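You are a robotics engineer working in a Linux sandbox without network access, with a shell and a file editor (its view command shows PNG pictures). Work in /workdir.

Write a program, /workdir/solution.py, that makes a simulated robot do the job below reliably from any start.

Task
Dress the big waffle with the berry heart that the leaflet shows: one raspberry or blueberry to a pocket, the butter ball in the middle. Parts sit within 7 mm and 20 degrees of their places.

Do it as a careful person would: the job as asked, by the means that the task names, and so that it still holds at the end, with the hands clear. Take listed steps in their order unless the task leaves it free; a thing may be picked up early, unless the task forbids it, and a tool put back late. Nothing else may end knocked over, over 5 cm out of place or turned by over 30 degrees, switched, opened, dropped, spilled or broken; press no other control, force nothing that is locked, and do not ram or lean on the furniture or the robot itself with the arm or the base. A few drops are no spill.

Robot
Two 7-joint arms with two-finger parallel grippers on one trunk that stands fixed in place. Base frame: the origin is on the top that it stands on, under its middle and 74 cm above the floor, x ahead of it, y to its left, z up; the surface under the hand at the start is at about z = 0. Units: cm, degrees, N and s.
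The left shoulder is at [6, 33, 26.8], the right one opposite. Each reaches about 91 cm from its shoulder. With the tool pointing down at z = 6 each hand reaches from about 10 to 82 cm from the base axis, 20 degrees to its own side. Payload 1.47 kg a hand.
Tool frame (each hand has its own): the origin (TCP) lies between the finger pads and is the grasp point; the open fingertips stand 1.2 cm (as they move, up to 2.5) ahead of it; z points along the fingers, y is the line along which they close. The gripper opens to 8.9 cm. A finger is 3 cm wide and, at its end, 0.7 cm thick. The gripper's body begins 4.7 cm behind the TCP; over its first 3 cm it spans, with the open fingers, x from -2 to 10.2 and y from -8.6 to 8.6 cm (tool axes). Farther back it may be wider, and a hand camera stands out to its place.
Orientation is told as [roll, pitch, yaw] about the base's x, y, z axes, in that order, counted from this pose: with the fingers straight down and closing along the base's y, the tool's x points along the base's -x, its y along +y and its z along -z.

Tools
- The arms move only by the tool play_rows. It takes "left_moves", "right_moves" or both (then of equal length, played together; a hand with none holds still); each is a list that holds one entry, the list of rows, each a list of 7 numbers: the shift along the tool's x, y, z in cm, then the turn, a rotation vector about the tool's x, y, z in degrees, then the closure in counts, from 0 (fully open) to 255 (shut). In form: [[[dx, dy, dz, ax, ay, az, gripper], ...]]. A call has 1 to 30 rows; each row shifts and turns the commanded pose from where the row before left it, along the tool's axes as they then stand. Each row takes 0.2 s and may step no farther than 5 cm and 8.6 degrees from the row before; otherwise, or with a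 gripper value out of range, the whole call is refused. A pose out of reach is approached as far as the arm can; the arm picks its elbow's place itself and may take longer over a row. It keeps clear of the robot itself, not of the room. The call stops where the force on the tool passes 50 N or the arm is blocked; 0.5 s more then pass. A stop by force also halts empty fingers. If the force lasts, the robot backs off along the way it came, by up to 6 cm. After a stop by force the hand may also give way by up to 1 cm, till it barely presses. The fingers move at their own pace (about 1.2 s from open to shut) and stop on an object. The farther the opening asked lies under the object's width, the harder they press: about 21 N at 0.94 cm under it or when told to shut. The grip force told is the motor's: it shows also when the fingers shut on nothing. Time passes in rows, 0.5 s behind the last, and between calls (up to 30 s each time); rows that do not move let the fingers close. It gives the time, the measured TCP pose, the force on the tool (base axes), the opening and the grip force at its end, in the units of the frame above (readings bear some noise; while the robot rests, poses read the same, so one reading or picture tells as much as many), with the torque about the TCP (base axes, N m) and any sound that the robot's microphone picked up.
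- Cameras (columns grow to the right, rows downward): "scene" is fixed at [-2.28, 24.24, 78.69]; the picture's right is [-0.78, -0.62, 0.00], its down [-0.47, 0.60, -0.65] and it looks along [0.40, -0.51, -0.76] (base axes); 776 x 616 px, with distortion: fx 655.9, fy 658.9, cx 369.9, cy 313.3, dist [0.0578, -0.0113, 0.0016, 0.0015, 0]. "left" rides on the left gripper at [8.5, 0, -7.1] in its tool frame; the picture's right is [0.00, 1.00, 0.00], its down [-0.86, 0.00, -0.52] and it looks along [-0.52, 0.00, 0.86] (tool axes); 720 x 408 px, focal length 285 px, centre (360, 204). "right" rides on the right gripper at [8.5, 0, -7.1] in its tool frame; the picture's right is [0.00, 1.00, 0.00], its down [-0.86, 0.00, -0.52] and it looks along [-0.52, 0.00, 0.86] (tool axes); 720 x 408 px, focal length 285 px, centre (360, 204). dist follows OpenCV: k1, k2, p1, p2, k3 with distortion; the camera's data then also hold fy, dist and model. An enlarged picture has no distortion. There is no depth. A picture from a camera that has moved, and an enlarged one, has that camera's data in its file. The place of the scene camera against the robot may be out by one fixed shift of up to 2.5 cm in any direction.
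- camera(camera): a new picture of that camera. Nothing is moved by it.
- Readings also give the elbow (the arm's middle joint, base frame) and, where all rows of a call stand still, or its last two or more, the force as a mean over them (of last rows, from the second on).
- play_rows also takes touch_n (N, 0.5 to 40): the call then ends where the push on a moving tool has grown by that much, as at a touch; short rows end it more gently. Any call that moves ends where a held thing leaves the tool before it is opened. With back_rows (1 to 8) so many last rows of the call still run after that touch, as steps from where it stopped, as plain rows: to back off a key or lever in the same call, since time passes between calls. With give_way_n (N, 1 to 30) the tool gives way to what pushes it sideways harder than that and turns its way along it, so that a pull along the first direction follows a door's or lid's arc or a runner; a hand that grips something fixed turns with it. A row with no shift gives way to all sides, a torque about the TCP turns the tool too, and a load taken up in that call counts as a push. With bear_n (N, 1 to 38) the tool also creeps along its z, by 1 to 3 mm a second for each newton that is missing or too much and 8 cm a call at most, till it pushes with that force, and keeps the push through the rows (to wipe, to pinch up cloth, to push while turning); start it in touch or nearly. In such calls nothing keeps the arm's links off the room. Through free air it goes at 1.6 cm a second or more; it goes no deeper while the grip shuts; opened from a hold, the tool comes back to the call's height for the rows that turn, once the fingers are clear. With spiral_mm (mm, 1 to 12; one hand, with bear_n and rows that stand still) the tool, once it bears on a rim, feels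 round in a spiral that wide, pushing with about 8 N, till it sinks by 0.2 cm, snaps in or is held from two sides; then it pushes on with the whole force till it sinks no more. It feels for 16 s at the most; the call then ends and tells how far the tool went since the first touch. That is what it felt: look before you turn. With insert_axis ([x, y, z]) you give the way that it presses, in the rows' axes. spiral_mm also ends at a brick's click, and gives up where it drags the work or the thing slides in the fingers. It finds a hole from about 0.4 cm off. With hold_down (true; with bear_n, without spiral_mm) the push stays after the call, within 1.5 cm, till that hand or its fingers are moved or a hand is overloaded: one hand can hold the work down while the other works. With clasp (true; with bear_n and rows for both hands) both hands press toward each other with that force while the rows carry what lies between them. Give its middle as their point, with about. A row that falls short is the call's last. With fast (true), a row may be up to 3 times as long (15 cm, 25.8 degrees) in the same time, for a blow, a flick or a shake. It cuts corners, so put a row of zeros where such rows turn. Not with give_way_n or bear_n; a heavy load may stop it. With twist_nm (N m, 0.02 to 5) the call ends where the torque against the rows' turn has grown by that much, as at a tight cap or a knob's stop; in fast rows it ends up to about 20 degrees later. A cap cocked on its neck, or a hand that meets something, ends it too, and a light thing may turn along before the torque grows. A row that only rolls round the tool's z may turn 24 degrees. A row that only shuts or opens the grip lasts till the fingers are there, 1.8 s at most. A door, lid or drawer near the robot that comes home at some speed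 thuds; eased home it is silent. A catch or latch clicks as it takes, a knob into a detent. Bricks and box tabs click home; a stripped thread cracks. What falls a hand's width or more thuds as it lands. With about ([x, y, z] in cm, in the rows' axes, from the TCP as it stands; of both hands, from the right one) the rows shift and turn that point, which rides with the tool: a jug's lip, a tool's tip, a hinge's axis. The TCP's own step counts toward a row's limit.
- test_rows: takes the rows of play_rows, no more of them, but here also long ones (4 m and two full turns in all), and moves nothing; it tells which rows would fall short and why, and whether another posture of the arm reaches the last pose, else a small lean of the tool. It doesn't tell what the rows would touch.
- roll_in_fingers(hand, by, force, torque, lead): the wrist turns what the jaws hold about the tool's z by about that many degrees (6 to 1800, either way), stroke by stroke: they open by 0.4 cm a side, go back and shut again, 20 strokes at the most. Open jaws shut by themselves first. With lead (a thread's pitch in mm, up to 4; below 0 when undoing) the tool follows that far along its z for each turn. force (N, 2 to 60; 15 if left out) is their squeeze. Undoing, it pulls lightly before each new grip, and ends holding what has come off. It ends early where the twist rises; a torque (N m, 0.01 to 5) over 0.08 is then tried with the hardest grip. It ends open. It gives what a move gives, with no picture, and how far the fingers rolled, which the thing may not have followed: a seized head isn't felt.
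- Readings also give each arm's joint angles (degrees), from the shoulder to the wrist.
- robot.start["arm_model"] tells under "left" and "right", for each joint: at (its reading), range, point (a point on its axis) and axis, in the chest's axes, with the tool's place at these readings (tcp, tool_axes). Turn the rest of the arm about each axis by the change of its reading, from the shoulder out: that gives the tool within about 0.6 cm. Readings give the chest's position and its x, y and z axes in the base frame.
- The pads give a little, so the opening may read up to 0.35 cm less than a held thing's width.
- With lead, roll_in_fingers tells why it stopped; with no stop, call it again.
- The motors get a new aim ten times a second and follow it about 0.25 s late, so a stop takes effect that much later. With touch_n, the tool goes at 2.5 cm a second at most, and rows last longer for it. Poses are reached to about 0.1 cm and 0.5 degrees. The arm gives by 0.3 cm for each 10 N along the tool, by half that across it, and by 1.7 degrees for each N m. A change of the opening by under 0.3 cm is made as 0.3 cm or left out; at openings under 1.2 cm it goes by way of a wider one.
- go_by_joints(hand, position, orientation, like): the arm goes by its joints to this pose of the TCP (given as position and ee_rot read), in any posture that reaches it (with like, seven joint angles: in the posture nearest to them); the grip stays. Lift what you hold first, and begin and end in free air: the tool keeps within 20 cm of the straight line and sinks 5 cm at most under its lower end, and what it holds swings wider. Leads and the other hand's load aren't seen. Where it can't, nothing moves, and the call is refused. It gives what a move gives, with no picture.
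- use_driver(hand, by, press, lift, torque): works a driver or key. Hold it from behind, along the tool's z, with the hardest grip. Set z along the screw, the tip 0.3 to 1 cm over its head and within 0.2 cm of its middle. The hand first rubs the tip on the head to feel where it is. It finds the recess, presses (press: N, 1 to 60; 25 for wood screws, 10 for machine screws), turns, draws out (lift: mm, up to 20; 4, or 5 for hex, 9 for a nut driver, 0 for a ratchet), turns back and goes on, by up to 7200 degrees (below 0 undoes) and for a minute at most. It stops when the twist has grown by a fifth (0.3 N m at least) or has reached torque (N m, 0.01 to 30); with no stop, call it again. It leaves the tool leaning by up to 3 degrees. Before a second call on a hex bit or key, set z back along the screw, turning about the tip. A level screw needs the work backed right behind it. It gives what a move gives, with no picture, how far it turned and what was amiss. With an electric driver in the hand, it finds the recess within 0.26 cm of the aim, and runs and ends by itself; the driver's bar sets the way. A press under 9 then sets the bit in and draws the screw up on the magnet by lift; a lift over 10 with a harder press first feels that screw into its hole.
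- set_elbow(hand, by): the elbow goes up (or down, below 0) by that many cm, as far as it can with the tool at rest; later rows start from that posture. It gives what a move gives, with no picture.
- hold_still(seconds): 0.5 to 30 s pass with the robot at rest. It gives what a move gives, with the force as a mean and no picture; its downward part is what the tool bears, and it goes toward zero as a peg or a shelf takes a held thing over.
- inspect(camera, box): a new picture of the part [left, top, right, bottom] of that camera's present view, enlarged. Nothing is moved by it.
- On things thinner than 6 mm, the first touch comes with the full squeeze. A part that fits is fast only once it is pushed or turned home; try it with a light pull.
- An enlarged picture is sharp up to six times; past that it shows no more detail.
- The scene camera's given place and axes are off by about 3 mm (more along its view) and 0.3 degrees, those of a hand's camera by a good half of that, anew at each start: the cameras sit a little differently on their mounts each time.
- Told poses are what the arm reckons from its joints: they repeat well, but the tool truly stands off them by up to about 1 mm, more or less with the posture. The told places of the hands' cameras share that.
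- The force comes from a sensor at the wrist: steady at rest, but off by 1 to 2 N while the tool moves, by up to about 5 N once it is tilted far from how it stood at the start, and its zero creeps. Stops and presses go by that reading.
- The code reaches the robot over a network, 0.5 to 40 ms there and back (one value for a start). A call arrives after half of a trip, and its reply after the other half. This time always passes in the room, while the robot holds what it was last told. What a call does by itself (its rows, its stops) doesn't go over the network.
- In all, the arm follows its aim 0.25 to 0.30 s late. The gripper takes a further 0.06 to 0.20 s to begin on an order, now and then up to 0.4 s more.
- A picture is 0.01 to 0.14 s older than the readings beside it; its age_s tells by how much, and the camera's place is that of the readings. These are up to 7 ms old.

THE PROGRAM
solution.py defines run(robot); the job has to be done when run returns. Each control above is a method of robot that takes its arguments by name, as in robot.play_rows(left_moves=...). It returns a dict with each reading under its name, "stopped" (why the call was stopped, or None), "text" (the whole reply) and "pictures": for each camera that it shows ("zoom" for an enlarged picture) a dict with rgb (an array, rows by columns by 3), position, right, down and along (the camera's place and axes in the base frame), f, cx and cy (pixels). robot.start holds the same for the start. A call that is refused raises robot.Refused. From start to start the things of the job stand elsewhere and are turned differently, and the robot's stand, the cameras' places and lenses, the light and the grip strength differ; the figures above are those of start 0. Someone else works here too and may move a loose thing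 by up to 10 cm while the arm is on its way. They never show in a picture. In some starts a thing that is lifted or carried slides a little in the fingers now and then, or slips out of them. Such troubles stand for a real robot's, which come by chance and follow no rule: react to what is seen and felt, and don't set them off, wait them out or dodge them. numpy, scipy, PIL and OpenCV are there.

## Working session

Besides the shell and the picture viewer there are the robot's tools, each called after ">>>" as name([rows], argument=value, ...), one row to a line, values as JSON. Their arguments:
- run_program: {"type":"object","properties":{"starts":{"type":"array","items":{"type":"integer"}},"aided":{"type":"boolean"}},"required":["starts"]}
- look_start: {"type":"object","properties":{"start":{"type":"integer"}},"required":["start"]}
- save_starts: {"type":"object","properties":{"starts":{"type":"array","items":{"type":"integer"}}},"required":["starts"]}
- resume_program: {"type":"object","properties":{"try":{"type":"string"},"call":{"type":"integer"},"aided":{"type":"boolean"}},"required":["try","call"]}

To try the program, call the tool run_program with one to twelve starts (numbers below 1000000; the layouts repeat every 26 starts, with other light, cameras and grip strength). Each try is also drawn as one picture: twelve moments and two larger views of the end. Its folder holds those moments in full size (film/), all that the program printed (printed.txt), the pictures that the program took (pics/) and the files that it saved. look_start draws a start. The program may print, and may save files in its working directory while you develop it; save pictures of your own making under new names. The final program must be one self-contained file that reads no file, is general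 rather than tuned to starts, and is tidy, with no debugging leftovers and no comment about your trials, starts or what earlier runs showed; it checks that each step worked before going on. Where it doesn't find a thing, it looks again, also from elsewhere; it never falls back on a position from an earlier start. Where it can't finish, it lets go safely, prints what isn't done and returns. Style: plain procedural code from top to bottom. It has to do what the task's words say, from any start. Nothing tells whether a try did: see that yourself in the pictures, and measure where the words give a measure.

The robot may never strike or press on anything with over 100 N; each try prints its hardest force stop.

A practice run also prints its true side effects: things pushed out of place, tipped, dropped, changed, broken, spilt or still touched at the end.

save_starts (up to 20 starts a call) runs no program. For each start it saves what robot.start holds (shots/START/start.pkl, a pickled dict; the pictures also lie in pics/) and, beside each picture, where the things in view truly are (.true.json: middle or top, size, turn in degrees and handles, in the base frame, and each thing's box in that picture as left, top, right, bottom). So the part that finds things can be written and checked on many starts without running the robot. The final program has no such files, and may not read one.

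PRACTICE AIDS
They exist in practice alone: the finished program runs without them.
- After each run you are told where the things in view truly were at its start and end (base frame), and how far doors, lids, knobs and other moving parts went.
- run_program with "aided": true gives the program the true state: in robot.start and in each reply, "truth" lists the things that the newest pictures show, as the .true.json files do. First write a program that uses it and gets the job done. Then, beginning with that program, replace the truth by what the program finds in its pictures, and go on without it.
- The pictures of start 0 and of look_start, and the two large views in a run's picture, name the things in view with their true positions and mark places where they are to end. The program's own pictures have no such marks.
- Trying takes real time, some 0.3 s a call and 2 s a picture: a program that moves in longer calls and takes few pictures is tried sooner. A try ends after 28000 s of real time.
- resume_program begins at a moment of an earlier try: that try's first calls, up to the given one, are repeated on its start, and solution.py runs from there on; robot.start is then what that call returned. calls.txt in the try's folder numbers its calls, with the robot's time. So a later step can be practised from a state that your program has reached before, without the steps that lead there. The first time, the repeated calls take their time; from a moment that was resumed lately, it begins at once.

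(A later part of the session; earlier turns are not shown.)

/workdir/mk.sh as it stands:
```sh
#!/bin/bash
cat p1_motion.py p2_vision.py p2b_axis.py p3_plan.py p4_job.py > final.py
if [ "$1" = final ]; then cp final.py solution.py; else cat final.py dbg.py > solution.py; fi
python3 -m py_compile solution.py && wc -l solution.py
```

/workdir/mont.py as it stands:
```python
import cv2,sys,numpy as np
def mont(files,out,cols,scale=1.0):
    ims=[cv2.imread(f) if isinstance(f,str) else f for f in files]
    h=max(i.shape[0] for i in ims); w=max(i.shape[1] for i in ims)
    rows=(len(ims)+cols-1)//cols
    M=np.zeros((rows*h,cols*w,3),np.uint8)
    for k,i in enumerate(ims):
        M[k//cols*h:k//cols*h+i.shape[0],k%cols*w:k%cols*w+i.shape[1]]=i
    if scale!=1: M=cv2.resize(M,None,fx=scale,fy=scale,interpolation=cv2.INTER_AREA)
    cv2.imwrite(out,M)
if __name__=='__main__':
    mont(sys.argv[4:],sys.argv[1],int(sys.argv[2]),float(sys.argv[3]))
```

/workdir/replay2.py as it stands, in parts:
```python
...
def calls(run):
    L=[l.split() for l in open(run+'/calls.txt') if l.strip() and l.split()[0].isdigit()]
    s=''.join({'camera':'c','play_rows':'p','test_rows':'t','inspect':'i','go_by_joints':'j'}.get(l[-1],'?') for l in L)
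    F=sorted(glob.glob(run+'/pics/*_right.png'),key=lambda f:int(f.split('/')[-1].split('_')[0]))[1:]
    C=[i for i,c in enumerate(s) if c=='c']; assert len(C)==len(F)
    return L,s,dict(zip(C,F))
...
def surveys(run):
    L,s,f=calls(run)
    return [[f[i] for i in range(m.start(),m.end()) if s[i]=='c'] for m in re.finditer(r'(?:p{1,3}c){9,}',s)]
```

>>> run_program(starts=[338,339,340,341,345,350,351,352,354,355,356,363])

```text
start 338: the program ran to its end; ended at 514 s after 410 calls; force stops 0; side effects: none; picture: runs/070_start338/film.png
truly, at the start (base frame, cm): raspberry middle [30.7, -9.3, 1.4], turned -169.0 degrees; raspberry middle [36.4, -7.5, 1.4], turned 130.0 degrees; raspberry middle [43.9, -12.8, 1.4], turned -148.0 degrees; blueberry middle [47.8, -25.8, 0.8], turned 51.0 degrees; raspberry middle [19.2, -30.5, 1.0], turned 38.0 degrees; blueberry middle [11.4, -0.7, 0.8], turned 92.0 degrees; raspberry middle [37.4, -25.5, 1.0], turned 162.0 degrees; raspberry middle [50.5, -31.7, 1.0], turned 103.0 degrees; blueberry middle [30.1, -15.8, 1.2], turned 19.0 degrees; butter ball middle [50.1, -8.4, 1.3], turned 136.0 degrees; blueberry middle [41.4, -25.2, 0.8], turned 12.0 degrees; raspberry middle [26.2, -17.5, 1.4], turned 85.0 degrees; raspberry middle [16.9, -9.0, 1.0], turned 85.0 degrees; blueberry middle [40.3, -12.3, 1.2], turned -44.0 degrees; raspberry middle [30.2, -24.3, 1.0], turned 12.0 degrees; raspberry middle [50.5, -12.8, 1.4], turned -162.0 degrees
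truly, at the end (base frame, cm): raspberry middle [35.9, -35.6, 3.4], turned -142.0 degrees; raspberry middle [35.9, -46.4, 3.4], turned -154.0 degrees; raspberry middle [33.2, -38.3, 3.4], turned -117.0 degrees; blueberry middle [33.1, -41.0, 3.2], turned 78.0 degrees; raspberry middle [38.6, -35.6, 3.4], turned -38.0 degrees; blueberry middle [35.8, -43.7, 3.2], turned -45.0 degrees; raspberry middle [38.5, -46.5, 3.4], turned 100.0 degrees; raspberry middle [33.2, -43.7, 3.4], turned 133.0 degrees; blueberry middle [35.8, -38.4, 3.2], turned -42.0 degrees; butter ball middle [35.9, -41.0, 3.3], turned 145.0 degrees; blueberry middle [38.6, -38.3, 3.2], turned 37.0 degrees; raspberry middle [38.5, -41.0, 3.4], turned 177.0 degrees; raspberry middle [41.3, -43.7, 3.4], turned 112.0 degrees; blueberry middle [38.6, -43.7, 3.2], turned -14.0 degrees; raspberry middle [41.3, -38.3, 3.4], turned 39.0 degrees; raspberry middle [30.4, -41.0, 3.4], turned 18.0 degrees

start 339: the program ran to its end; ended at 600 s after 475 calls; force stops 0; side effects: none; picture: runs/070_start339/film.png
truly, at the start (base frame, cm): raspberry middle [26.3, -6.1, 1.4], turned -29.0 degrees; raspberry middle [34.1, -19.9, 1.0], turned 109.0 degrees; raspberry middle [13.8, -24.1, 1.0], turned -50.0 degrees; blueberry middle [25.1, -21.0, 0.8], turned -120.0 degrees; raspberry middle [2.0, -11.6, 1.0], turned -39.0 degrees; blueberry middle [12.3, -12.0, 0.8], turned 36.0 degrees; raspberry middle [6.6, 5.0, 1.0], turned 113.0 degrees; raspberry middle [46.4, -6.0, 1.4], turned 143.0 degrees; butter ball middle [41.2, -1.3, 1.3], turned 117.0 degrees; blueberry middle [41.9, -10.1, 1.2], turned 123.0 degrees; raspberry middle [22.1, -11.6, 1.4], turned -90.0 degrees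; raspberry middle [47.0, -9.9, 1.4], turned -52.0 degrees; blueberry middle [34.2, -10.8, 1.2], turned -43.0 degrees; raspberry middle [46.3, -18.6, 1.0], turned 160.0 degrees; raspberry middle [46.5, -22.6, 1.0], turned 122.0 degrees; plunger middle [46.5, -54.8, 8.9], turned 0.0 degrees
truly, at the end (base frame, cm): raspberry middle [33.6, -41.4, 3.4], turned -91.0 degrees; raspberry middle [33.5, -30.5, 3.4], turned 52.0 degrees; raspberry middle [36.2, -33.3, 3.4], turned -14.0 degrees; blueberry middle [30.8, -38.7, 3.2], turned -179.0 degrees; raspberry middle [33.6, -36.0, 3.4], turned -37.0 degrees; blueberry middle [30.9, -33.3, 3.2], turned -21.0 degrees; raspberry middle [30.9, -30.6, 3.4], turned -97.0 degrees; raspberry middle [25.4, -35.9, 3.4], turned 145.0 degrees; blueberry middle [33.5, -33.2, 3.2], turned 13.0 degrees; butter ball middle [30.8, -35.9, 3.3], turned 119.0 degrees; blueberry middle [28.1, -36.0, 3.2], turned 151.0 degrees; raspberry middle [36.2, -38.6, 3.4], turned 149.0 degrees; raspberry middle [28.2, -38.7, 3.4], turned -51.0 degrees; blueberry middle [33.6, -38.6, 3.2], turned -12.0 degrees; raspberry middle [28.2, -33.4, 3.4], turned -165.0 degrees; raspberry middle [30.9, -41.3, 3.4], turned 122.0 degrees

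start 340: the program ran to its end; ended at 478 s after 389 calls; force stops 0; side effects: none; picture: runs/070_start340/film.png
truly, at the start (base frame, cm): raspberry middle [35.0, -14.0, 1.0], turned -152.0 degrees; raspberry middle [40.2, -6.0, 1.4], turned -115.0 degrees; raspberry middle [34.1, -4.5, 1.4], turned -30.0 degrees; blueberry middle [40.2, 1.0, 1.2], turned -23.0 degrees; raspberry middle [26.9, -6.1, 1.4], turned -104.0 degrees; blueberry middle [50.5, 1.4, 1.2], turned -105.0 degrees; raspberry middle [14.7, -13.3, 1.0], turned 118.0 degrees; raspberry middle [51.1, -23.3, 1.0], turned -69.0 degrees; blueberry middle [8.0, -11.4, 0.8], turned -150.0 degrees; butter ball middle [52.1, -8.0, 1.3], turned -162.0 degrees; blueberry middle [44.4, -5.3, 1.2], turned -70.0 degrees; raspberry middle [18.0, -23.4, 1.0], turned 117.0 degrees; raspberry middle [46.8, -15.5, 1.0], turned -58.0 degrees; blueberry middle [30.1, -2.6, 1.2], turned -31.0 degrees; raspberry middle [10.2, -3.5, 1.0], turned 146.0 degrees; raspberry middle [19.5, -13.6, 1.0], turned 12.0 degrees
truly, at the end (base frame, cm): raspberry middle [35.8, -25.6, 3.4], turned 149.0 degrees; raspberry middle [33.2, -28.3, 3.4], turned -84.0 degrees; raspberry middle [35.9, -36.4, 3.4], turned 0.0 degrees; blueberry middle [38.6, -33.7, 3.2], turned 5.0 degrees; raspberry middle [38.6, -36.4, 3.4], turned 2.0 degrees; blueberry middle [33.2, -30.9, 3.2], turned -119.0 degrees; raspberry middle [41.3, -28.3, 3.4], turned 147.0 degrees; raspberry middle [30.5, -30.9, 3.4], turned 126.0 degrees; blueberry middle [35.9, -28.2, 3.2], turned -46.0 degrees; butter ball middle [35.9, -31.0, 3.3], turned -145.0 degrees; blueberry middle [38.6, -28.3, 3.2], turned -37.0 degrees;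 raspberry middle [38.6, -31.0, 3.4], turned 122.0 degrees; raspberry middle [33.2, -33.7, 3.4], turned -29.0 degrees; blueberry middle [35.8, -33.8, 3.2], turned -90.0 degrees; raspberry middle [38.7, -25.7, 3.4], turned -33.0 degrees; raspberry middle [41.3, -33.7, 3.4], turned 41.0 degrees

start 341: the program ran to its end; ended at 531 s after 416 calls; force stops 0; side effects: none; picture: runs/070_start341/film.png
truly, at the start (base frame, cm): raspberry middle [47.7, -11.0, 1.0], turned -99.0 degrees; raspberry middle [49.2, -5.3, 1.4], turned 15.0 degrees; raspberry middle [7.4, -8.0, 1.0], turned -138.0 degrees; blueberry middle [18.7, -0.9, 0.8], turned -79.0 degrees; raspberry middle [42.6, -16.8, 1.0], turned -165.0 degrees; blueberry middle [37.6, -6.5, 1.2], turned -12.0 degrees; raspberry middle [4.3, -15.7, 1.0], turned 150.0 degrees; raspberry middle [50.8, -1.4, 1.4], turned -69.0 degrees; blueberry middle [37.0, -16.1, 0.8], turned 164.0 degrees; butter ball middle [15.4, -13.1, 0.9], turned -24.0 degrees; blueberry middle [14.7, -22.4, 0.8], turned 62.0 degrees; raspberry middle [44.0, 1.6, 1.4], turned 137.0 degrees; raspberry middle [43.1, -13.2, 1.0], turned 177.0 degrees; blueberry middle [9.6, -0.8, 0.8], turned 41.0 degrees; raspberry middle [33.0, -5.9, 1.4], turned -48.0 degrees; raspberry middle [30.0, -13.0, 1.0], turned 98.0 degrees
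truly, at the end (base frame, cm): raspberry middle [35.9, -36.4, 3.4], turned 172.0 degrees; raspberry middle [33.1, -28.3, 3.4], turned 44.0 degrees; raspberry middle [41.3, -28.3, 3.4], turned 144.0 degrees; blueberry middle [38.5, -28.3, 3.2], turned -48.0 degrees; raspberry middle [38.4, -36.4, 3.4], turned 121.0 degrees; blueberry middle [33.3, -31.0, 3.2], turned -11.0 degrees; raspberry middle [38.6, -31.0, 3.4], turned 165.0 degrees; raspberry middle [30.5, -31.0, 3.4], turned -71.0 degrees; blueberry middle [38.6, -33.7, 3.2], turned 180.0 degrees; butter ball middle [35.8, -31.0, 3.3], turned -3.0 degrees; blueberry middle [35.8, -28.3, 3.2], turned 18.0 degrees; raspberry middle [33.2, -33.7, 3.4], turned 167.0 degrees; raspberry middle [35.9, -25.6, 3.4], turned -152.0 degrees; blueberry middle [35.9, -33.7, 3.2], turned -6.0 degrees; raspberry middle [38.5, -25.6, 3.4], turned 71.0 degrees; raspberry middle [41.2, -33.6, 3.4], turned -53.0 degrees

start 345: the program ran to its end; ended at 612 s after 476 calls; force stops 0; side effects: none; picture: runs/070_start345/film.png
truly, at the start (base frame, cm): raspberry middle [50.6, 2.7, 1.4], turned -97.0 degrees; raspberry middle [11.1, 5.2, 1.0], turned -126.0 degrees; raspberry middle [13.9, -22.8, 1.0], turned -35.0 degrees; blueberry middle [20.6, -21.8, 0.8], turned -83.0 degrees; raspberry middle [19.2, -26.6, 1.0], turned -96.0 degrees; blueberry middle [23.5, -5.0, 1.2], turned -39.0 degrees; raspberry middle [43.8, -13.6, 1.0], turned -158.0 degrees; raspberry middle [4.1, -20.8, 1.0], turned -134.0 degrees; blueberry middle [50.2, -7.0, 1.2], turned 73.0 degrees; butter ball middle [6.4, -10.8, 0.9], turned 106.0 degrees; blueberry middle [22.7, -16.5, 0.8], turned -148.0 degrees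; raspberry middle [15.3, 3.6, 1.0], turned 18.0 degrees; raspberry middle [10.2, -8.1, 1.0], turned 179.0 degrees; blueberry middle [28.9, 3.1, 1.2], turned 101.0 degrees; raspberry middle [37.4, -14.1, 1.0], turned 90.0 degrees; raspberry middle [46.2, 2.2, 1.4], turned 9.0 degrees
truly, at the end (base frame, cm): raspberry middle [30.4, -31.0, 3.4], turned 138.0 degrees; raspberry middle [35.9, -36.4, 3.4], turned -108.0 degrees; raspberry middle [41.2, -33.7, 3.4], turned -12.0 degrees; blueberry middle [35.8, -28.4, 3.2], turned -143.0 degrees; raspberry middle [38.5, -31.0, 3.4], turned -68.0 degrees; blueberry middle [38.6, -28.2, 3.2], turned -36.0 degrees; raspberry middle [33.2, -28.3, 3.4], turned -128.0 degrees; raspberry middle [38.5, -25.6, 3.4], turned 54.0 degrees; blueberry middle [33.1, -31.0, 3.2], turned 134.0 degrees; butter ball middle [35.8, -31.0, 3.3], turned 120.0 degrees; blueberry middle [35.9, -33.7, 3.2], turned -27.0 degrees; raspberry middle [35.8, -25.7, 3.4], turned 47.0 degrees; raspberry middle [41.2, -28.3, 3.4], turned 1.0 degrees; blueberry middle [38.5, -33.7, 3.2], turned -170.0 degrees; raspberry middle [38.4, -36.3, 3.4], turned 28.0 degrees; raspberry middle [33.2, -33.7, 3.4], turned 25.0 degrees

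start 350: the program ran to its end; ended at 613 s after 467 calls; force stops 0; side effects: none; picture: runs/070_start350/film.png
truly, at the start (base frame, cm): raspberry middle [9.8, -23.4, 1.0], turned -28.0 degrees; raspberry middle [48.0, -10.8, 1.4], turned -128.0 degrees; raspberry middle [22.6, -20.5, 1.0], turned 141.0 degrees; blueberry middle [45.4, -17.7, 1.2], turned -60.0 degrees; raspberry middle [10.1, -18.3, 1.0], turned -64.0 degrees; blueberry middle [50.6, -18.4, 1.2], turned 36.0 degrees; raspberry middle [40.7, -12.1, 1.4], turned -93.0 degrees; raspberry middle [11.3, -5.4, 1.0], turned -50.0 degrees; blueberry middle [44.2, -6.5, 1.2], turned 179.0 degrees; butter ball middle [49.6, -24.1, 0.9], turned -109.0 degrees; blueberry middle [36.7, -15.7, 1.2], turned 120.0 degrees; raspberry middle [31.7, -22.1, 1.0], turned 146.0 degrees; raspberry middle [14.8, -19.2, 1.0], turned 99.0 degrees; blueberry middle [21.3, -35.3, 0.8], turned -171.0 degrees; raspberry middle [42.4, -26.8, 1.0], turned 5.0 degrees; raspberry middle [30.7, -26.5, 1.0], turned 71.0 degrees
truly, at the end (base frame, cm): raspberry middle [35.8, -46.3, 3.4], turned 15.0 degrees; raspberry middle [30.5, -41.0, 3.4], turned 80.0 degrees; raspberry middle [41.3, -43.6, 3.4], turned -101.0 degrees; blueberry middle [35.8, -43.6, 3.2], turned 124.0 degrees; raspberry middle [38.5, -41.1, 3.4], turned -95.0 degrees; blueberry middle [38.6, -43.7, 3.2], turned 105.0 degrees; raspberry middle [33.2, -43.7, 3.4], turned -64.0 degrees; raspberry middle [35.8, -35.7, 3.4], turned -68.0 degrees; blueberry middle [38.5, -38.2, 3.2], turned -91.0 degrees; butter ball middle [35.8, -41.0, 3.3], turned -77.0 degrees; blueberry middle [35.8, -38.3, 3.2], turned 55.0 degrees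; raspberry middle [38.5, -46.4, 3.4], turned -34.0 degrees; raspberry middle [41.3, -38.3, 3.4], turned 129.0 degrees; blueberry middle [33.1, -41.0, 3.2], turned 64.0 degrees; raspberry middle [33.1, -38.2, 3.4], turned 36.0 degrees; raspberry middle [38.5, -35.6, 3.4], turned 12.0 degrees

start 351: the program ran to its end; ended at 574 s after 461 calls; force stops 0; side effects: none; picture: runs/070_start351/film.png
truly, at the start (base frame, cm): raspberry middle [43.9, -18.7, 1.0], turned 67.0 degrees; raspberry middle [11.9, -22.3, 1.0], turned 141.0 degrees; raspberry middle [32.5, -21.6, 1.0], turned -85.0 degrees; blueberry middle [18.8, -8.6, 1.2], turned -67.0 degrees; raspberry middle [39.3, -8.9, 1.4], turned -119.0 degrees; blueberry middle [37.7, -3.9, 1.2], turned -2.0 degrees; raspberry middle [6.9, -20.3, 1.0], turned 99.0 degrees; raspberry middle [38.7, -21.8, 1.0], turned 5.0 degrees; blueberry middle [25.3, -1.2, 1.2], turned 108.0 degrees; butter ball middle [46.0, -2.8, 1.3], turned -160.0 degrees; blueberry middle [46.0, -7.8, 1.2], turned 10.0 degrees; raspberry middle [23.2, -9.0, 1.4], turned -168.0 degrees; raspberry middle [12.4, 6.2, 1.0], turned 15.0 degrees; blueberry middle [36.2, -18.4, 0.8], turned -169.0 degrees; raspberry middle [41.7, -4.6, 1.4], turned 89.0 degrees; raspberry middle [13.2, 0.8, 1.0], turned -55.0 degrees
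truly, at the end (base frame, cm): raspberry middle [28.1, -33.3, 3.4], turned 8.0 degrees; raspberry middle [33.6, -36.0, 3.4], turned 162.0 degrees; raspberry middle [36.2, -33.3, 3.4], turned 3.0 degrees; blueberry middle [30.9, -33.2, 3.2], turned 20.0 degrees; raspberry middle [28.2, -38.7, 3.4], turned -89.0 degrees; blueberry middle [33.6, -38.6, 3.2], turned 30.0 degrees; raspberry middle [33.6, -30.5, 3.4], turned -135.0 degrees; raspberry middle [33.5, -41.5, 3.4], turned -54.0 degrees; blueberry middle [33.5, -33.3, 3.2], turned -163.0 degrees; butter ball middle [30.9, -36.0, 3.3], turned -160.0 degrees; blueberry middle [28.2, -36.0, 3.2], turned 8.0 degrees; raspberry middle [36.3, -38.8, 3.4], turned -140.0 degrees; raspberry middle [30.9, -41.4, 3.4], turned 43.0 degrees; blueberry middle [30.8, -38.6, 3.2], turned 128.0 degrees; raspberry middle [25.5, -36.0, 3.4], turned 118.0 degrees; raspberry middle [30.8, -30.6, 3.4], turned -117.0 degrees

start 352: the program ran to its end; ended at 607 s after 472 calls; force stops 0; side effects: none; picture: runs/070_start352/film.png
truly, at the start (base frame, cm): raspberry middle [28.8, -15.9, 1.4], turned 96.0 degrees; raspberry middle [34.1, -7.0, 1.4], turned -79.0 degrees; raspberry middle [17.6, -23.8, 1.0], turned 137.0 degrees; blueberry middle [48.8, -23.1, 0.8], turned 68.0 degrees; raspberry middle [11.5, -3.4, 1.0], turned -105.0 degrees; blueberry middle [47.3, -10.8, 1.2], turned -115.0 degrees; raspberry middle [20.2, -13.7, 1.0], turned 127.0 degrees; raspberry middle [50.5, -17.0, 1.4], turned 92.0 degrees; blueberry middle [6.5, -18.4, 0.8], turned 115.0 degrees; butter ball middle [32.4, -15.8, 1.3], turned 95.0 degrees; blueberry middle [30.6, -23.3, 0.8], turned -71.0 degrees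; raspberry middle [37.6, -26.6, 1.0], turned 11.0 degrees; raspberry middle [49.6, -7.1, 1.4], turned 17.0 degrees; blueberry middle [26.1, -26.8, 0.8], turned 16.0 degrees; raspberry middle [15.3, -31.4, 1.0], turned -10.0 degrees; raspberry middle [51.9, -11.2, 1.4], turned -114.0 degrees
truly, at the end (base frame, cm): raspberry middle [41.2, -43.7, 3.4], turned 125.0 degrees; raspberry middle [35.9, -46.4, 3.4], turned 179.0 degrees; raspberry middle [41.2, -38.3, 3.4], turned 167.0 degrees; blueberry middle [38.5, -43.7, 3.2], turned -80.0 degrees; raspberry middle [38.5, -46.3, 3.4], turned -46.0 degrees; blueberry middle [33.2, -41.0, 3.2], turned 95.0 degrees; raspberry middle [38.5, -40.9, 3.4], turned -53.0 degrees; raspberry middle [33.1, -38.3, 3.4], turned 138.0 degrees; blueberry middle [38.5, -38.3, 3.2], turned 144.0 degrees; butter ball middle [35.8, -41.0, 3.3], turned 108.0 degrees; blueberry middle [35.9, -43.7, 3.2], turned -127.0 degrees; raspberry middle [35.8, -35.6, 3.4], turned 103.0 degrees; raspberry middle [33.2, -43.7, 3.4], turned 110.0 degrees; blueberry middle [35.8, -38.3, 3.2], turned 134.0 degrees; raspberry middle [38.5, -35.6, 3.4], turned -60.0 degrees; raspberry middle [30.5, -41.0, 3.4], turned -113.0 degrees

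start 354: the program ran to its end; ended at 586 s after 486 calls; force stops 0; side effects: none; picture: runs/070_start354/film.png
truly, at the start (base frame, cm): raspberry middle [50.3, 8.5, 1.4], turned 112.0 degrees; raspberry middle [50.2, -11.1, 1.0], turned 173.0 degrees; blueberry middle [51.1, 2.2, 1.2], turned -127.0 degrees; raspberry middle [30.4, -4.3, 1.0], turned -115.0 degrees; blueberry middle [46.6, 6.1, 1.2], turned 146.0 degrees; raspberry middle [44.5, 2.4, 1.4], turned -176.0 degrees; raspberry middle [17.4, 10.7, 1.0], turned -64.0 degrees; blueberry middle [25.0, 11.8, 1.2], turned -106.0 degrees; butter ball middle [52.0, -3.1, 0.9], turned 85.0 degrees; blueberry middle [46.8, -5.1, 0.8], turned 57.0 degrees; raspberry middle [37.0, -3.7, 1.0], turned -132.0 degrees; raspberry middle [14.2, -10.8, 1.0], turned 107.0 degrees; blueberry middle [26.1, 7.6, 1.2], turned 106.0 degrees; raspberry middle [41.9, -2.9, 1.0], turned 65.0 degrees; raspberry middle [42.5, 8.8, 1.4], turned 8.0 degrees; mini mould middle [41.8, 20.4, 0.7], turned -90.0 degrees
truly, at the end (base frame, cm): raspberry middle [41.3, -18.3, 3.4], turned 25.0 degrees; raspberry middle [30.4, -21.0, 3.4], turned -36.0 degrees; raspberry middle [35.9, -26.4, 3.4], turned -156.0 degrees; blueberry middle [33.1, -21.0, 3.2], turned 92.0 degrees; raspberry middle [41.3, -23.8, 3.4], turned -84.0 degrees; blueberry middle [38.5, -23.7, 3.2], turned -4.0 degrees; raspberry middle [33.1, -18.3, 3.4], turned -85.0 degrees; raspberry middle [38.5, -26.4, 3.4], turned -127.0 degrees; blueberry middle [35.9, -23.7, 3.2], turned 162.0 degrees; butter ball middle [35.8, -21.0, 3.3], turned 73.0 degrees; blueberry middle [38.5, -18.3, 3.2], turned -95.0 degrees; raspberry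 middle [38.6, -15.6, 3.4], turned -15.0 degrees; raspberry middle [38.6, -21.0, 3.4], turned 138.0 degrees; blueberry middle [35.8, -18.4, 3.2], turned 49.0 degrees; raspberry middle [35.9, -15.7, 3.4], turned 96.0 degrees; raspberry middle [33.1, -23.7, 3.4], turned -54.0 degrees

start 355: the program ran to its end; ended at 661 s after 515 calls; force stops 0; side effects: none; picture: runs/070_start355/film.png
truly, at the start (base frame, cm): raspberry middle [43.4, 13.4, 1.4], turned -112.0 degrees; raspberry middle [48.3, 14.1, 1.4], turned -77.0 degrees; blueberry middle [45.1, 9.0, 1.2], turned -87.0 degrees; raspberry middle [13.8, 8.4, 1.0], turned 161.0 degrees; blueberry middle [46.3, -5.7, 0.8], turned 123.0 degrees; raspberry middle [51.3, 8.8, 1.4], turned 117.0 degrees; raspberry middle [46.3, 3.3, 1.4], turned -39.0 degrees; blueberry middle [31.5, 6.4, 1.2], turned -163.0 degrees; butter ball middle [50.8, -4.3, 0.9], turned -5.0 degrees; blueberry middle [40.5, -3.5, 0.8], turned 58.0 degrees; raspberry middle [14.3, 2.4, 1.0], turned -119.0 degrees; raspberry middle [24.6, 4.3, 1.4], turned 93.0 degrees; blueberry middle [11.6, -10.5, 0.8], turned -9.0 degrees; raspberry middle [19.1, -10.2, 1.0], turned -37.0 degrees; raspberry middle [31.7, -6.3, 1.0], turned 147.0 degrees; mini mould middle [41.8, 20.4, 0.7], turned -90.0 degrees
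truly, at the end (base frame, cm): raspberry middle [33.2, -18.3, 3.4], turned -72.0 degrees; raspberry middle [30.5, -21.0, 3.4], turned -36.0 degrees; raspberry middle [35.9, -15.7, 3.4], turned 85.0 degrees; blueberry middle [33.1, -21.0, 3.2], turned 106.0 degrees; raspberry middle [38.5, -26.4, 3.4], turned 99.0 degrees; blueberry middle [38.4, -23.7, 3.2], turned -29.0 degrees; raspberry middle [33.1, -23.8, 3.4], turned 57.0 degrees; raspberry middle [35.8, -26.4, 3.4], turned 50.0 degrees; blueberry middle [38.5, -18.3, 3.2], turned -135.0 degrees; butter ball middle [35.6, -21.0, 3.3], turned 11.0 degrees; blueberry middle [35.8, -23.7, 3.2], turned -22.0 degrees; raspberry middle [41.3, -18.3, 3.4], turned -90.0 degrees; raspberry middle [38.5, -15.6, 3.4], turned -176.0 degrees; blueberry middle [35.9, -18.4, 3.2], turned 93.0 degrees; raspberry middle [38.5, -21.0, 3.4], turned -97.0 degrees; raspberry middle [41.2, -23.7, 3.4], turned -169.0 degrees

start 356: the program ran to its end; ended at 614 s after 753 calls; force stops 0; side effects: none; picture: runs/070_start356/film.png
truly, at the start (base frame, cm): raspberry middle [50.5, -9.2, 1.0], turned 90.0 degrees; raspberry middle [49.7, 4.6, 1.4], turned -84.0 degrees; raspberry middle [15.5, -7.7, 1.0], turned -179.0 degrees; blueberry middle [38.0, 10.7, 1.2], turned 109.0 degrees; raspberry middle [17.0, -13.9, 1.0], turned 138.0 degrees; blueberry middle [39.4, -3.9, 0.8], turned -91.0 degrees; raspberry middle [8.7, 8.7, 1.0], turned -152.0 degrees; raspberry middle [23.1, -3.7, 1.0], turned -70.0 degrees; blueberry middle [28.5, 7.6, 1.2], turned 11.0 degrees; butter ball middle [46.2, 12.5, 1.3], turned 148.0 degrees; blueberry middle [9.9, 18.7, 0.8], turned 34.0 degrees; raspberry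 middle [29.5, -5.7, 1.0], turned 19.0 degrees; raspberry middle [43.4, -4.9, 1.0], turned 116.0 degrees; blueberry middle [30.5, 11.4, 1.2], turned 68.0 degrees; raspberry middle [19.0, 9.4, 1.0], turned -25.0 degrees; raspberry middle [49.9, -0.7, 1.0], turned -5.0 degrees
truly, at the end (base frame, cm): raspberry middle [33.1, -18.3, 3.4], turned 28.0 degrees; raspberry middle [30.5, -21.1, 3.4], turned -49.0 degrees; raspberry middle [41.3, -18.4, 3.4], turned -164.0 degrees; blueberry middle [33.1, -21.0, 3.2], turned -37.0 degrees; raspberry middle [38.6, -21.0, 3.4], turned 168.0 degrees; blueberry middle [35.9, -18.2, 3.2], turned 26.0 degrees; raspberry middle [38.5, -26.4, 3.4], turned -32.0 degrees; raspberry middle [41.2, -23.7, 3.4], turned -37.0 degrees; blueberry middle [35.9, -23.6, 3.2], turned 125.0 degrees; butter ball middle [35.9, -21.0, 3.3], turned 170.0 degrees; blueberry middle [38.6, -23.7, 3.2], turned -137.0 degrees; raspberry middle [38.7, -15.6, 3.4], turned 137.0 degrees; raspberry middle [35.9, -26.4, 3.4], turned 142.0 degrees; blueberry middle [38.7, -18.2, 3.2], turned 99.0 degrees; raspberry middle [35.8, -15.6, 3.4], turned -90.0 degrees; raspberry middle [33.0, -23.7, 3.4], turned 84.0 degrees

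start 363: the program ran to its end; ended at 524 s after 410 calls; force stops 0; side effects: none; picture: runs/070_start363/film.png
truly, at the start (base frame, cm): raspberry middle [43.9, 1.9, 1.4], turned 62.0 degrees; raspberry middle [19.5, -18.0, 1.0], turned 82.0 degrees; raspberry middle [6.9, 2.8, 1.0], turned 49.0 degrees; blueberry middle [15.7, -8.2, 0.8], turned 10.0 degrees; raspberry middle [10.2, -11.4, 1.0], turned -62.0 degrees; blueberry middle [38.0, -13.5, 0.8], turned 42.0 degrees; raspberry middle [50.4, -7.0, 1.4], turned -33.0 degrees; raspberry middle [25.0, -16.5, 1.0], turned 123.0 degrees; blueberry middle [28.1, -2.0, 1.2], turned 40.0 degrees; butter ball middle [42.4, -14.8, 0.9], turned -72.0 degrees; blueberry middle [50.2, -24.8, 0.8], turned -162.0 degrees; raspberry middle [50.3, 0.8, 1.4], turned -88.0 degrees; raspberry middle [10.3, -5.5, 1.0], turned -95.0 degrees; blueberry middle [23.5, -12.8, 0.8], turned -2.0 degrees; raspberry middle [30.7, -11.6, 1.0], turned 87.0 degrees; raspberry middle [40.2, -0.9, 1.4], turned 99.0 degrees
truly, at the end (base frame, cm): raspberry middle [33.1, -33.7, 3.4], turned 93.0 degrees; raspberry middle [38.5, -31.0, 3.4], turned 109.0 degrees; raspberry middle [35.8, -25.6, 3.4], turned -143.0 degrees; blueberry middle [35.8, -28.3, 3.2], turned 118.0 degrees; raspberry middle [41.2, -28.2, 3.4], turned 135.0 degrees; blueberry middle [38.6, -28.3, 3.2], turned 72.0 degrees; raspberry middle [33.2, -28.2, 3.4], turned 119.0 degrees; raspberry middle [41.1, -33.7, 3.4], turned -29.0 degrees; blueberry middle [38.6, -33.9, 3.2], turned 75.0 degrees; butter ball middle [35.8, -31.1, 3.3], turned -37.0 degrees; blueberry middle [33.2, -31.0, 3.2], turned 47.0 degrees; raspberry middle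 [30.4, -31.0, 3.4], turned -105.0 degrees; raspberry middle [38.5, -25.5, 3.4], turned -17.0 degrees; blueberry middle [35.8, -33.7, 3.2], turned -59.0 degrees; raspberry middle [38.6, -36.4, 3.4], turned 73.0 degrees; raspberry middle [35.9, -36.4, 3.4], turned 131.0 degrees
```

```bash
cd /workdir; cat > t33.py <<'E'
import sys
from replay2 import *
for r in sorted(glob.glob('runs/%s*'%sys.argv[1])):
    L,s,f=calls(r)
    M=list(re.finditer(r'(?:p{1,3}c){9,}',s))
    print(r[-3:],'surveys',[m.group().count('c') for m in M],'printed',repr(open(r+'/printed.txt').read()[:200]))
    for m in M[1:-1]: print('     before survey at t',L[m.start()][1],re.sub('t{4,}',lambda k:'T%d'%len(k.group()),s[:m.start()])[-34:])
E
python3 t33.py 070
```

```text
338 surveys [9, 9] printed ''
339 surveys [9, 9, 9] printed ''
     before survey at t 469.4 pppppcttpctppppppppppppppptpcppppj
340 surveys [9, 9] printed ''
341 surveys [9, 9] printed ''
345 surveys [9, 9] printed ''
350 surveys [9, 9, 9] printed ''
     before survey at t 88.9 pcttppctpppppptpcipppppcT6pppppjjj
351 surveys [9, 9, 9] printed ''
     before survey at t 159.2 pppppcttpctpppppptpcipppppcppppjjj
352 surveys [9, 9] printed ''
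354 surveys [9, 9] printed ''
355 surveys [9, 9, 9] printed ''
     before survey at t 133.6 ppppcttpctppppppppppppppptpcppppjj
356 surveys [9, 9, 9] printed ''
     before survey at t 211.3 ppppcT10ppppjT259pctppppppT8pppppj
363 surveys [9, 9] printed ''
```

View /workdir/runs/070_start339/film.png

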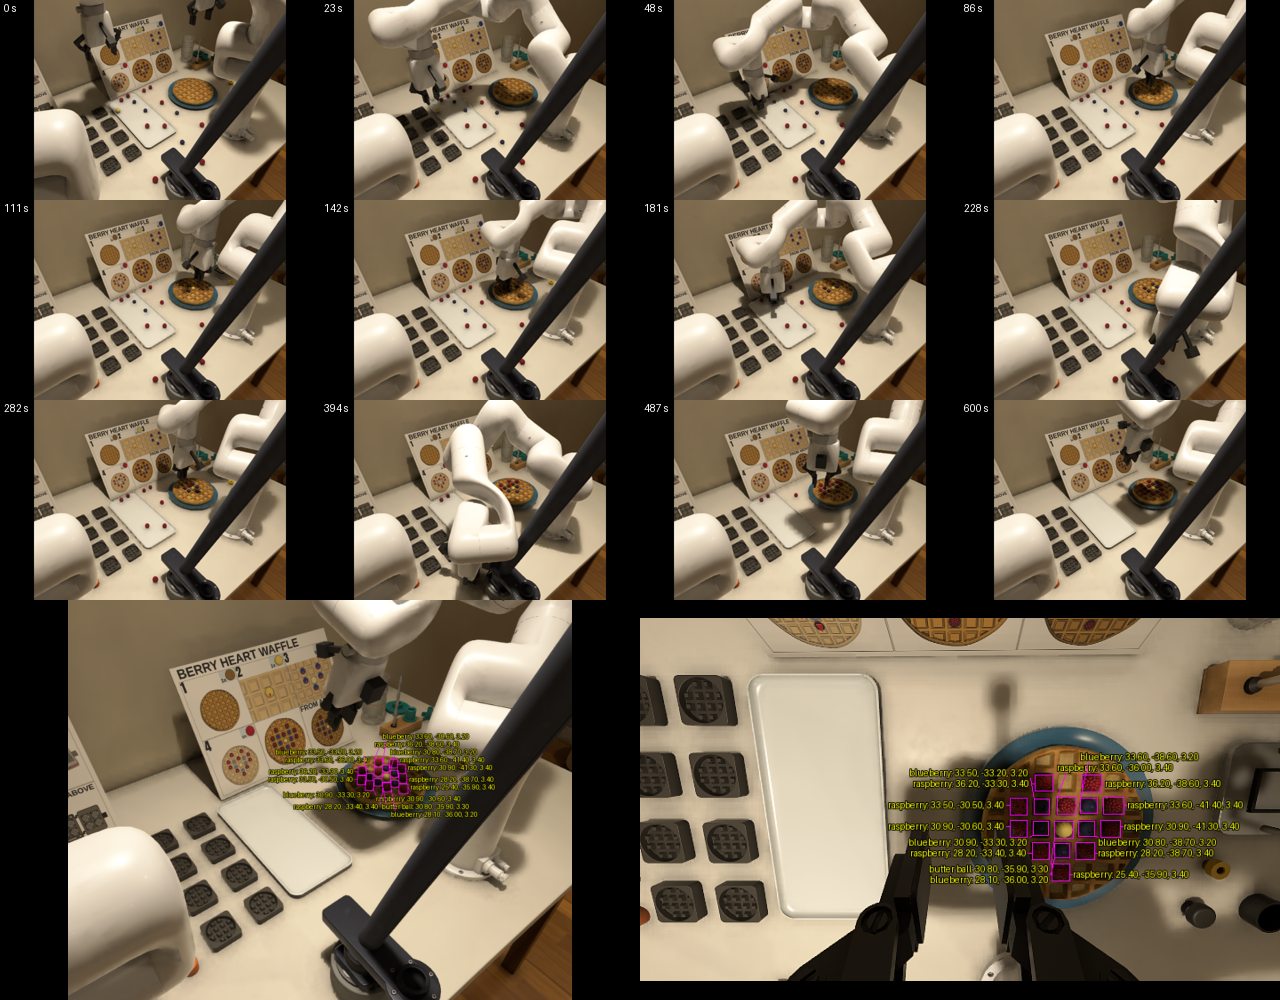

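```bash
cd /workdir; ./mk.sh
```

```text
1131 solution.py
```

>>> run_program(starts=[350,351,356], aided=true)

```text
start 350: the program ran to its end; ended at 568 s after 436 calls; force stops 0; side effects: none; picture: runs/071_start350/film.png
truly, at the start (base frame, cm): raspberry middle [9.8, -23.4, 1.0], turned -28.0 degrees; raspberry middle [48.0, -10.8, 1.4], turned -128.0 degrees; raspberry middle [22.6, -20.5, 1.0], turned 141.0 degrees; blueberry middle [45.4, -17.7, 1.2], turned -60.0 degrees; raspberry middle [10.1, -18.3, 1.0], turned -64.0 degrees; blueberry middle [50.6, -18.4, 1.2], turned 36.0 degrees; raspberry middle [40.7, -12.1, 1.4], turned -93.0 degrees; raspberry middle [11.3, -5.4, 1.0], turned -50.0 degrees; blueberry middle [44.2, -6.5, 1.2], turned 179.0 degrees; butter ball middle [49.6, -24.1, 0.9], turned -109.0 degrees; blueberry middle [36.7, -15.7, 1.2], turned 120.0 degrees; raspberry middle [31.7, -22.1, 1.0], turned 146.0 degrees; raspberry middle [14.8, -19.2, 1.0], turned 99.0 degrees; blueberry middle [21.3, -35.3, 0.8], turned -171.0 degrees; raspberry middle [42.4, -26.8, 1.0], turned 5.0 degrees; raspberry middle [30.7, -26.5, 1.0], turned 71.0 degrees
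truly, at the end (base frame, cm): raspberry middle [35.9, -46.4, 3.4], turned 16.0 degrees; raspberry middle [30.4, -41.0, 3.4], turned 80.0 degrees; raspberry middle [41.3, -43.7, 3.4], turned -101.0 degrees; blueberry middle [38.4, -38.2, 3.2], turned -147.0 degrees; raspberry middle [38.5, -41.0, 3.4], turned -94.0 degrees; blueberry middle [33.1, -41.0, 3.2], turned 108.0 degrees; raspberry middle [33.2, -43.7, 3.4], turned -64.0 degrees; raspberry middle [35.8, -35.5, 3.4], turned -67.0 degrees; blueberry middle [38.5, -43.6, 3.2], turned -92.0 degrees; butter ball middle [35.8, -41.1, 3.3], turned -77.0 degrees; blueberry middle [35.8, -43.7, 3.2], turned -125.0 degrees; raspberry middle [38.5, -46.4, 3.4], turned 146.0 degrees; raspberry middle [41.3, -38.2, 3.4], turned 130.0 degrees; blueberry middle [35.9, -38.3, 3.2], turned -25.0 degrees; raspberry middle [33.1, -38.3, 3.4], turned 36.0 degrees; raspberry middle [38.5, -35.6, 3.4], turned 12.0 degrees
{'WORLD': 3, 'SET ': 2}
[]
END t=568 real 567 []

start 351: the program ran to its end; ended at 607 s after 500 calls; force stops 0; side effects: none; picture: runs/071_start351/film.png
truly, at the start (base frame, cm): raspberry middle [43.9, -18.7, 1.0], turned 67.0 degrees; raspberry middle [11.9, -22.3, 1.0], turned 141.0 degrees; raspberry middle [32.5, -21.6, 1.0], turned -85.0 degrees; blueberry middle [18.8, -8.6, 1.2], turned -67.0 degrees; raspberry middle [39.3, -8.9, 1.4], turned -119.0 degrees; blueberry middle [37.7, -3.9, 1.2], turned -2.0 degrees; raspberry middle [6.9, -20.3, 1.0], turned 99.0 degrees; raspberry middle [38.7, -21.8, 1.0], turned 5.0 degrees; blueberry middle [25.3, -1.2, 1.2], turned 108.0 degrees; butter ball middle [46.0, -2.8, 1.3], turned -160.0 degrees; blueberry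 middle [46.0, -7.8, 1.2], turned 10.0 degrees; raspberry middle [23.2, -9.0, 1.4], turned -168.0 degrees; raspberry middle [12.4, 6.2, 1.0], turned 15.0 degrees; blueberry middle [36.2, -18.4, 0.8], turned -169.0 degrees; raspberry middle [41.7, -4.6, 1.4], turned 89.0 degrees; raspberry middle [13.2, 0.8, 1.0], turned -55.0 degrees
truly, at the end (base frame, cm): raspberry middle [28.2, -33.3, 3.4], turned 98.0 degrees; raspberry middle [33.6, -36.0, 3.4], turned 163.0 degrees; raspberry middle [36.2, -33.2, 3.4], turned 3.0 degrees; blueberry middle [30.8, -33.2, 3.2], turned 20.0 degrees; raspberry middle [28.1, -38.6, 3.4], turned -90.0 degrees; blueberry middle [33.6, -38.7, 3.2], turned 31.0 degrees; raspberry middle [33.5, -30.6, 3.4], turned -135.0 degrees; raspberry middle [33.5, -41.4, 3.4], turned -53.0 degrees; blueberry middle [30.8, -38.7, 3.2], turned 107.0 degrees; butter ball middle [30.9, -36.0, 3.3], turned -155.0 degrees; blueberry middle [28.1, -36.0, 3.2], turned 8.0 degrees; raspberry middle [36.2, -38.7, 3.4], turned -140.0 degrees; raspberry middle [30.9, -41.4, 3.4], turned 43.0 degrees; blueberry middle [33.5, -33.3, 3.2], turned 30.0 degrees; raspberry middle [25.5, -36.0, 3.4], turned 118.0 degrees; raspberry middle [30.9, -30.6, 3.4], turned -26.0 degrees
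{'False': 2, 'WORLD': 4, 'SET ': 2}
[]
END t=607 real 604 []

start 356: the program ran to its end; ended at 615 s after 756 calls; force stops 0; side effects: none; picture: runs/071_start356/film.png
truly, at the start (base frame, cm): raspberry middle [50.5, -9.2, 1.0], turned 90.0 degrees; raspberry middle [49.7, 4.6, 1.4], turned -84.0 degrees; raspberry middle [15.5, -7.7, 1.0], turned -179.0 degrees; blueberry middle [38.0, 10.7, 1.2], turned 109.0 degrees; raspberry middle [17.0, -13.9, 1.0], turned 138.0 degrees; blueberry middle [39.4, -3.9, 0.8], turned -91.0 degrees; raspberry middle [8.7, 8.7, 1.0], turned -152.0 degrees; raspberry middle [23.1, -3.7, 1.0], turned -70.0 degrees; blueberry middle [28.5, 7.6, 1.2], turned 11.0 degrees; butter ball middle [46.2, 12.5, 1.3], turned 148.0 degrees; blueberry middle [9.9, 18.7, 0.8], turned 34.0 degrees; raspberry middle [29.5, -5.7, 1.0], turned 19.0 degrees; raspberry middle [43.4, -4.9, 1.0], turned 116.0 degrees; blueberry middle [30.5, 11.4, 1.2], turned 68.0 degrees; raspberry middle [19.0, 9.4, 1.0], turned -25.0 degrees; raspberry middle [49.9, -0.7, 1.0], turned -5.0 degrees
truly, at the end (base frame, cm): raspberry middle [33.2, -18.3, 3.4], turned 107.0 degrees; raspberry middle [30.5, -21.0, 3.4], turned -48.0 degrees; raspberry middle [41.3, -18.4, 3.4], turned -164.0 degrees; blueberry middle [33.2, -20.9, 3.2], turned 144.0 degrees; raspberry middle [38.6, -21.1, 3.4], turned 170.0 degrees; blueberry middle [35.8, -18.2, 3.2], turned 26.0 degrees; raspberry middle [38.5, -26.3, 3.4], turned -31.0 degrees; raspberry middle [41.1, -23.8, 3.4], turned 143.0 degrees; blueberry middle [35.9, -23.7, 3.2], turned -53.0 degrees; butter ball middle [35.8, -21.1, 3.3], turned 171.0 degrees; blueberry middle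 [38.5, -23.7, 3.2], turned -137.0 degrees; raspberry middle [38.5, -15.5, 3.4], turned 138.0 degrees; raspberry middle [35.9, -26.5, 3.4], turned 143.0 degrees; blueberry middle [38.4, -18.2, 3.2], turned -79.0 degrees; raspberry middle [35.9, -15.6, 3.4], turned 2.0 degrees; raspberry middle [33.2, -23.6, 3.4], turned -95.0 degrees
{'False': 1, 'WORLD': 4, 'SET ': 4, 'UNREACHED': 1}
[]
END t=615 real 739 []
```

```bash
cd /workdir; cp bak2/final_v2.py solution.py; for s in 351 356; do echo "== $s"; grep -B3 -A2 "False\|UNREACHED" runs/071_start$s/log.txt | cut -c1-420; done; grep -A3 "WORLD" runs/071_start356/log.txt | sed -n 10,16p | cut -c1-200
python3 - <<'E'
from replay2 import *
import cv2
from mont import mont
ims=[]
for r in ('350','351'):
    L,s,f=calls('runs/070_start'+r)
    m=list(re.finditer(r'(?:p{1,3}c){9,}',s))[1]
    i=max(k for k in f if k<m.start()); print(r,[(l[0],l[1],l[-1][:4]) for l in L[i:m.start()]])
    ims+= [f[i]] + ([f[min(k for k in f if k>m.start())]] if r=='350' else [])
mont(ims,'v/m1.png',2,0.9)
E
```

```text
== 351
t=94 PUT blueberry (0, 1) True waffle [ 30.85 -35.96   0.21]
   pinpoint blueberry [ 36.16 -18.34   0.75] -> [ 36.16 -18.34   0.75] TRUE [36.2, -18.4, 0.8] d=[ 0.04 -0.06  0.05] tilt=0
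   creep 0.08  [ 36.16 -18.34   0.53] yaw -30 lean 0 err [-0.01 -0.07 -0.04] F [0.3, 0.1, 0.0]
   grip False from 170 2.97 0.1
   pinpoint blueberry [ 36.16 -18.34   0.75] -> None TRUE [41.1, -17.4, 0.8] d=[4.94 0.94 0.05] tilt=0
t=121 PICK blueberry [ 36.16 -18.34   0.75] -> False None gf 0.0 open 2.97 tests 12
t=148 WORLD 9 pics 16 parts 2 seated; waffle [ 30.85 -35.98   0.19] tray [32.8 -7.   0.5] leaflet [ 50. -23.   0.] mount [-0.05 -0.04  0.16 -0.05 -0.05  0.04] clutter 1390
   pinpoint blueberry [25.29 -1.18  1.15] -> [25.29 -1.18  1.15] TRUE [25.3, -1.2, 1.2] d=[ 0.01 -0.02  0.05] tilt=0
== 356
   creep 0.14  [10.38 18.94  0.73] yaw 30 lean -24 err [ 0.07  0.12 -0.  ] F [0.2, -0.1, -0.1]
   grip True from 170 1.56 2.4
t=204 PICK blueberry [ 9.95 18.69  0.75] -> True [ 0.51 -0.   -0.17] gf 2.1 open 1.56 tests 290
   UNREACHED t=208 out of reach (array([20.66, -9.39,  6.93]), np.float64(-5.676408221861095), -24) (array([23.18, -8.49,  8.63]), np.float64(30.099999999999994), -5.2) ['right hand out of reach, approached as far as the arm can: row 13 (row 13: joint 5 at its end (1 is at the shoulder); short by 0.2 cm and 5.0 degrees)']
t=208 SET blueberry [ 9.95 18.69  0.75] False tests 298
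t=235 WORLD 9 pics 15 parts 4 seated; waffle [ 35.78 -21.05  -0.03] tray [37.8  8.  -0.5] leaflet [55. -8.  0.] mount [ 0.01  0.07  0.15 -0.14  0.14 -0.09] clutter 1561
   creep 0.09  [22.28 -9.73  0.91] yaw 194 lean -24 err [ 0.02 -0.05 -0.07] F [0.2, 0.1, -0.2]
t=249 SET blueberry [22.85 -9.6   0.75] True tests 299
--
t=615 WORLD 9 pics 16 parts 16 seated; waffle [ 35.82 -21.07   0.11] tray [37.8   8.    0.25] leaflet [55. -8.  0.] mount [ 0.01  0.07  0.15 -0.14  0.14 -0.09] clutter 1578
350 [('49', '72.7', 'came'), ('50', '73.1', 'test'), ('51', '73.2', 'test'), ('52', '73.2', 'test'), ('53', '73.2', 'test'), ('54', '73.3', 'test'), ('55', '73.3', 'test'), ('56', '78.3', 'play'), ('57', '79.6', 'play'), ('58', '80.6', 'play'), ('59', '81.6', 'play'), ('60', '83.0', 'play'), ('61', '84.8', 'go_b'), ('62', '86.5', 'go_b'), ('63', '88.2', 'go_b')]
351 [('111', '148.7', 'came'), ('112', '149.6', 'play'), ('113', '150.6', 'play'), ('114', '151.5', 'play'), ('115', '152.8', 'play'), ('116', '154.6', 'go_b'), ('117', '156.3', 'go_b'), ('118', '158.0', 'go_b')]
```

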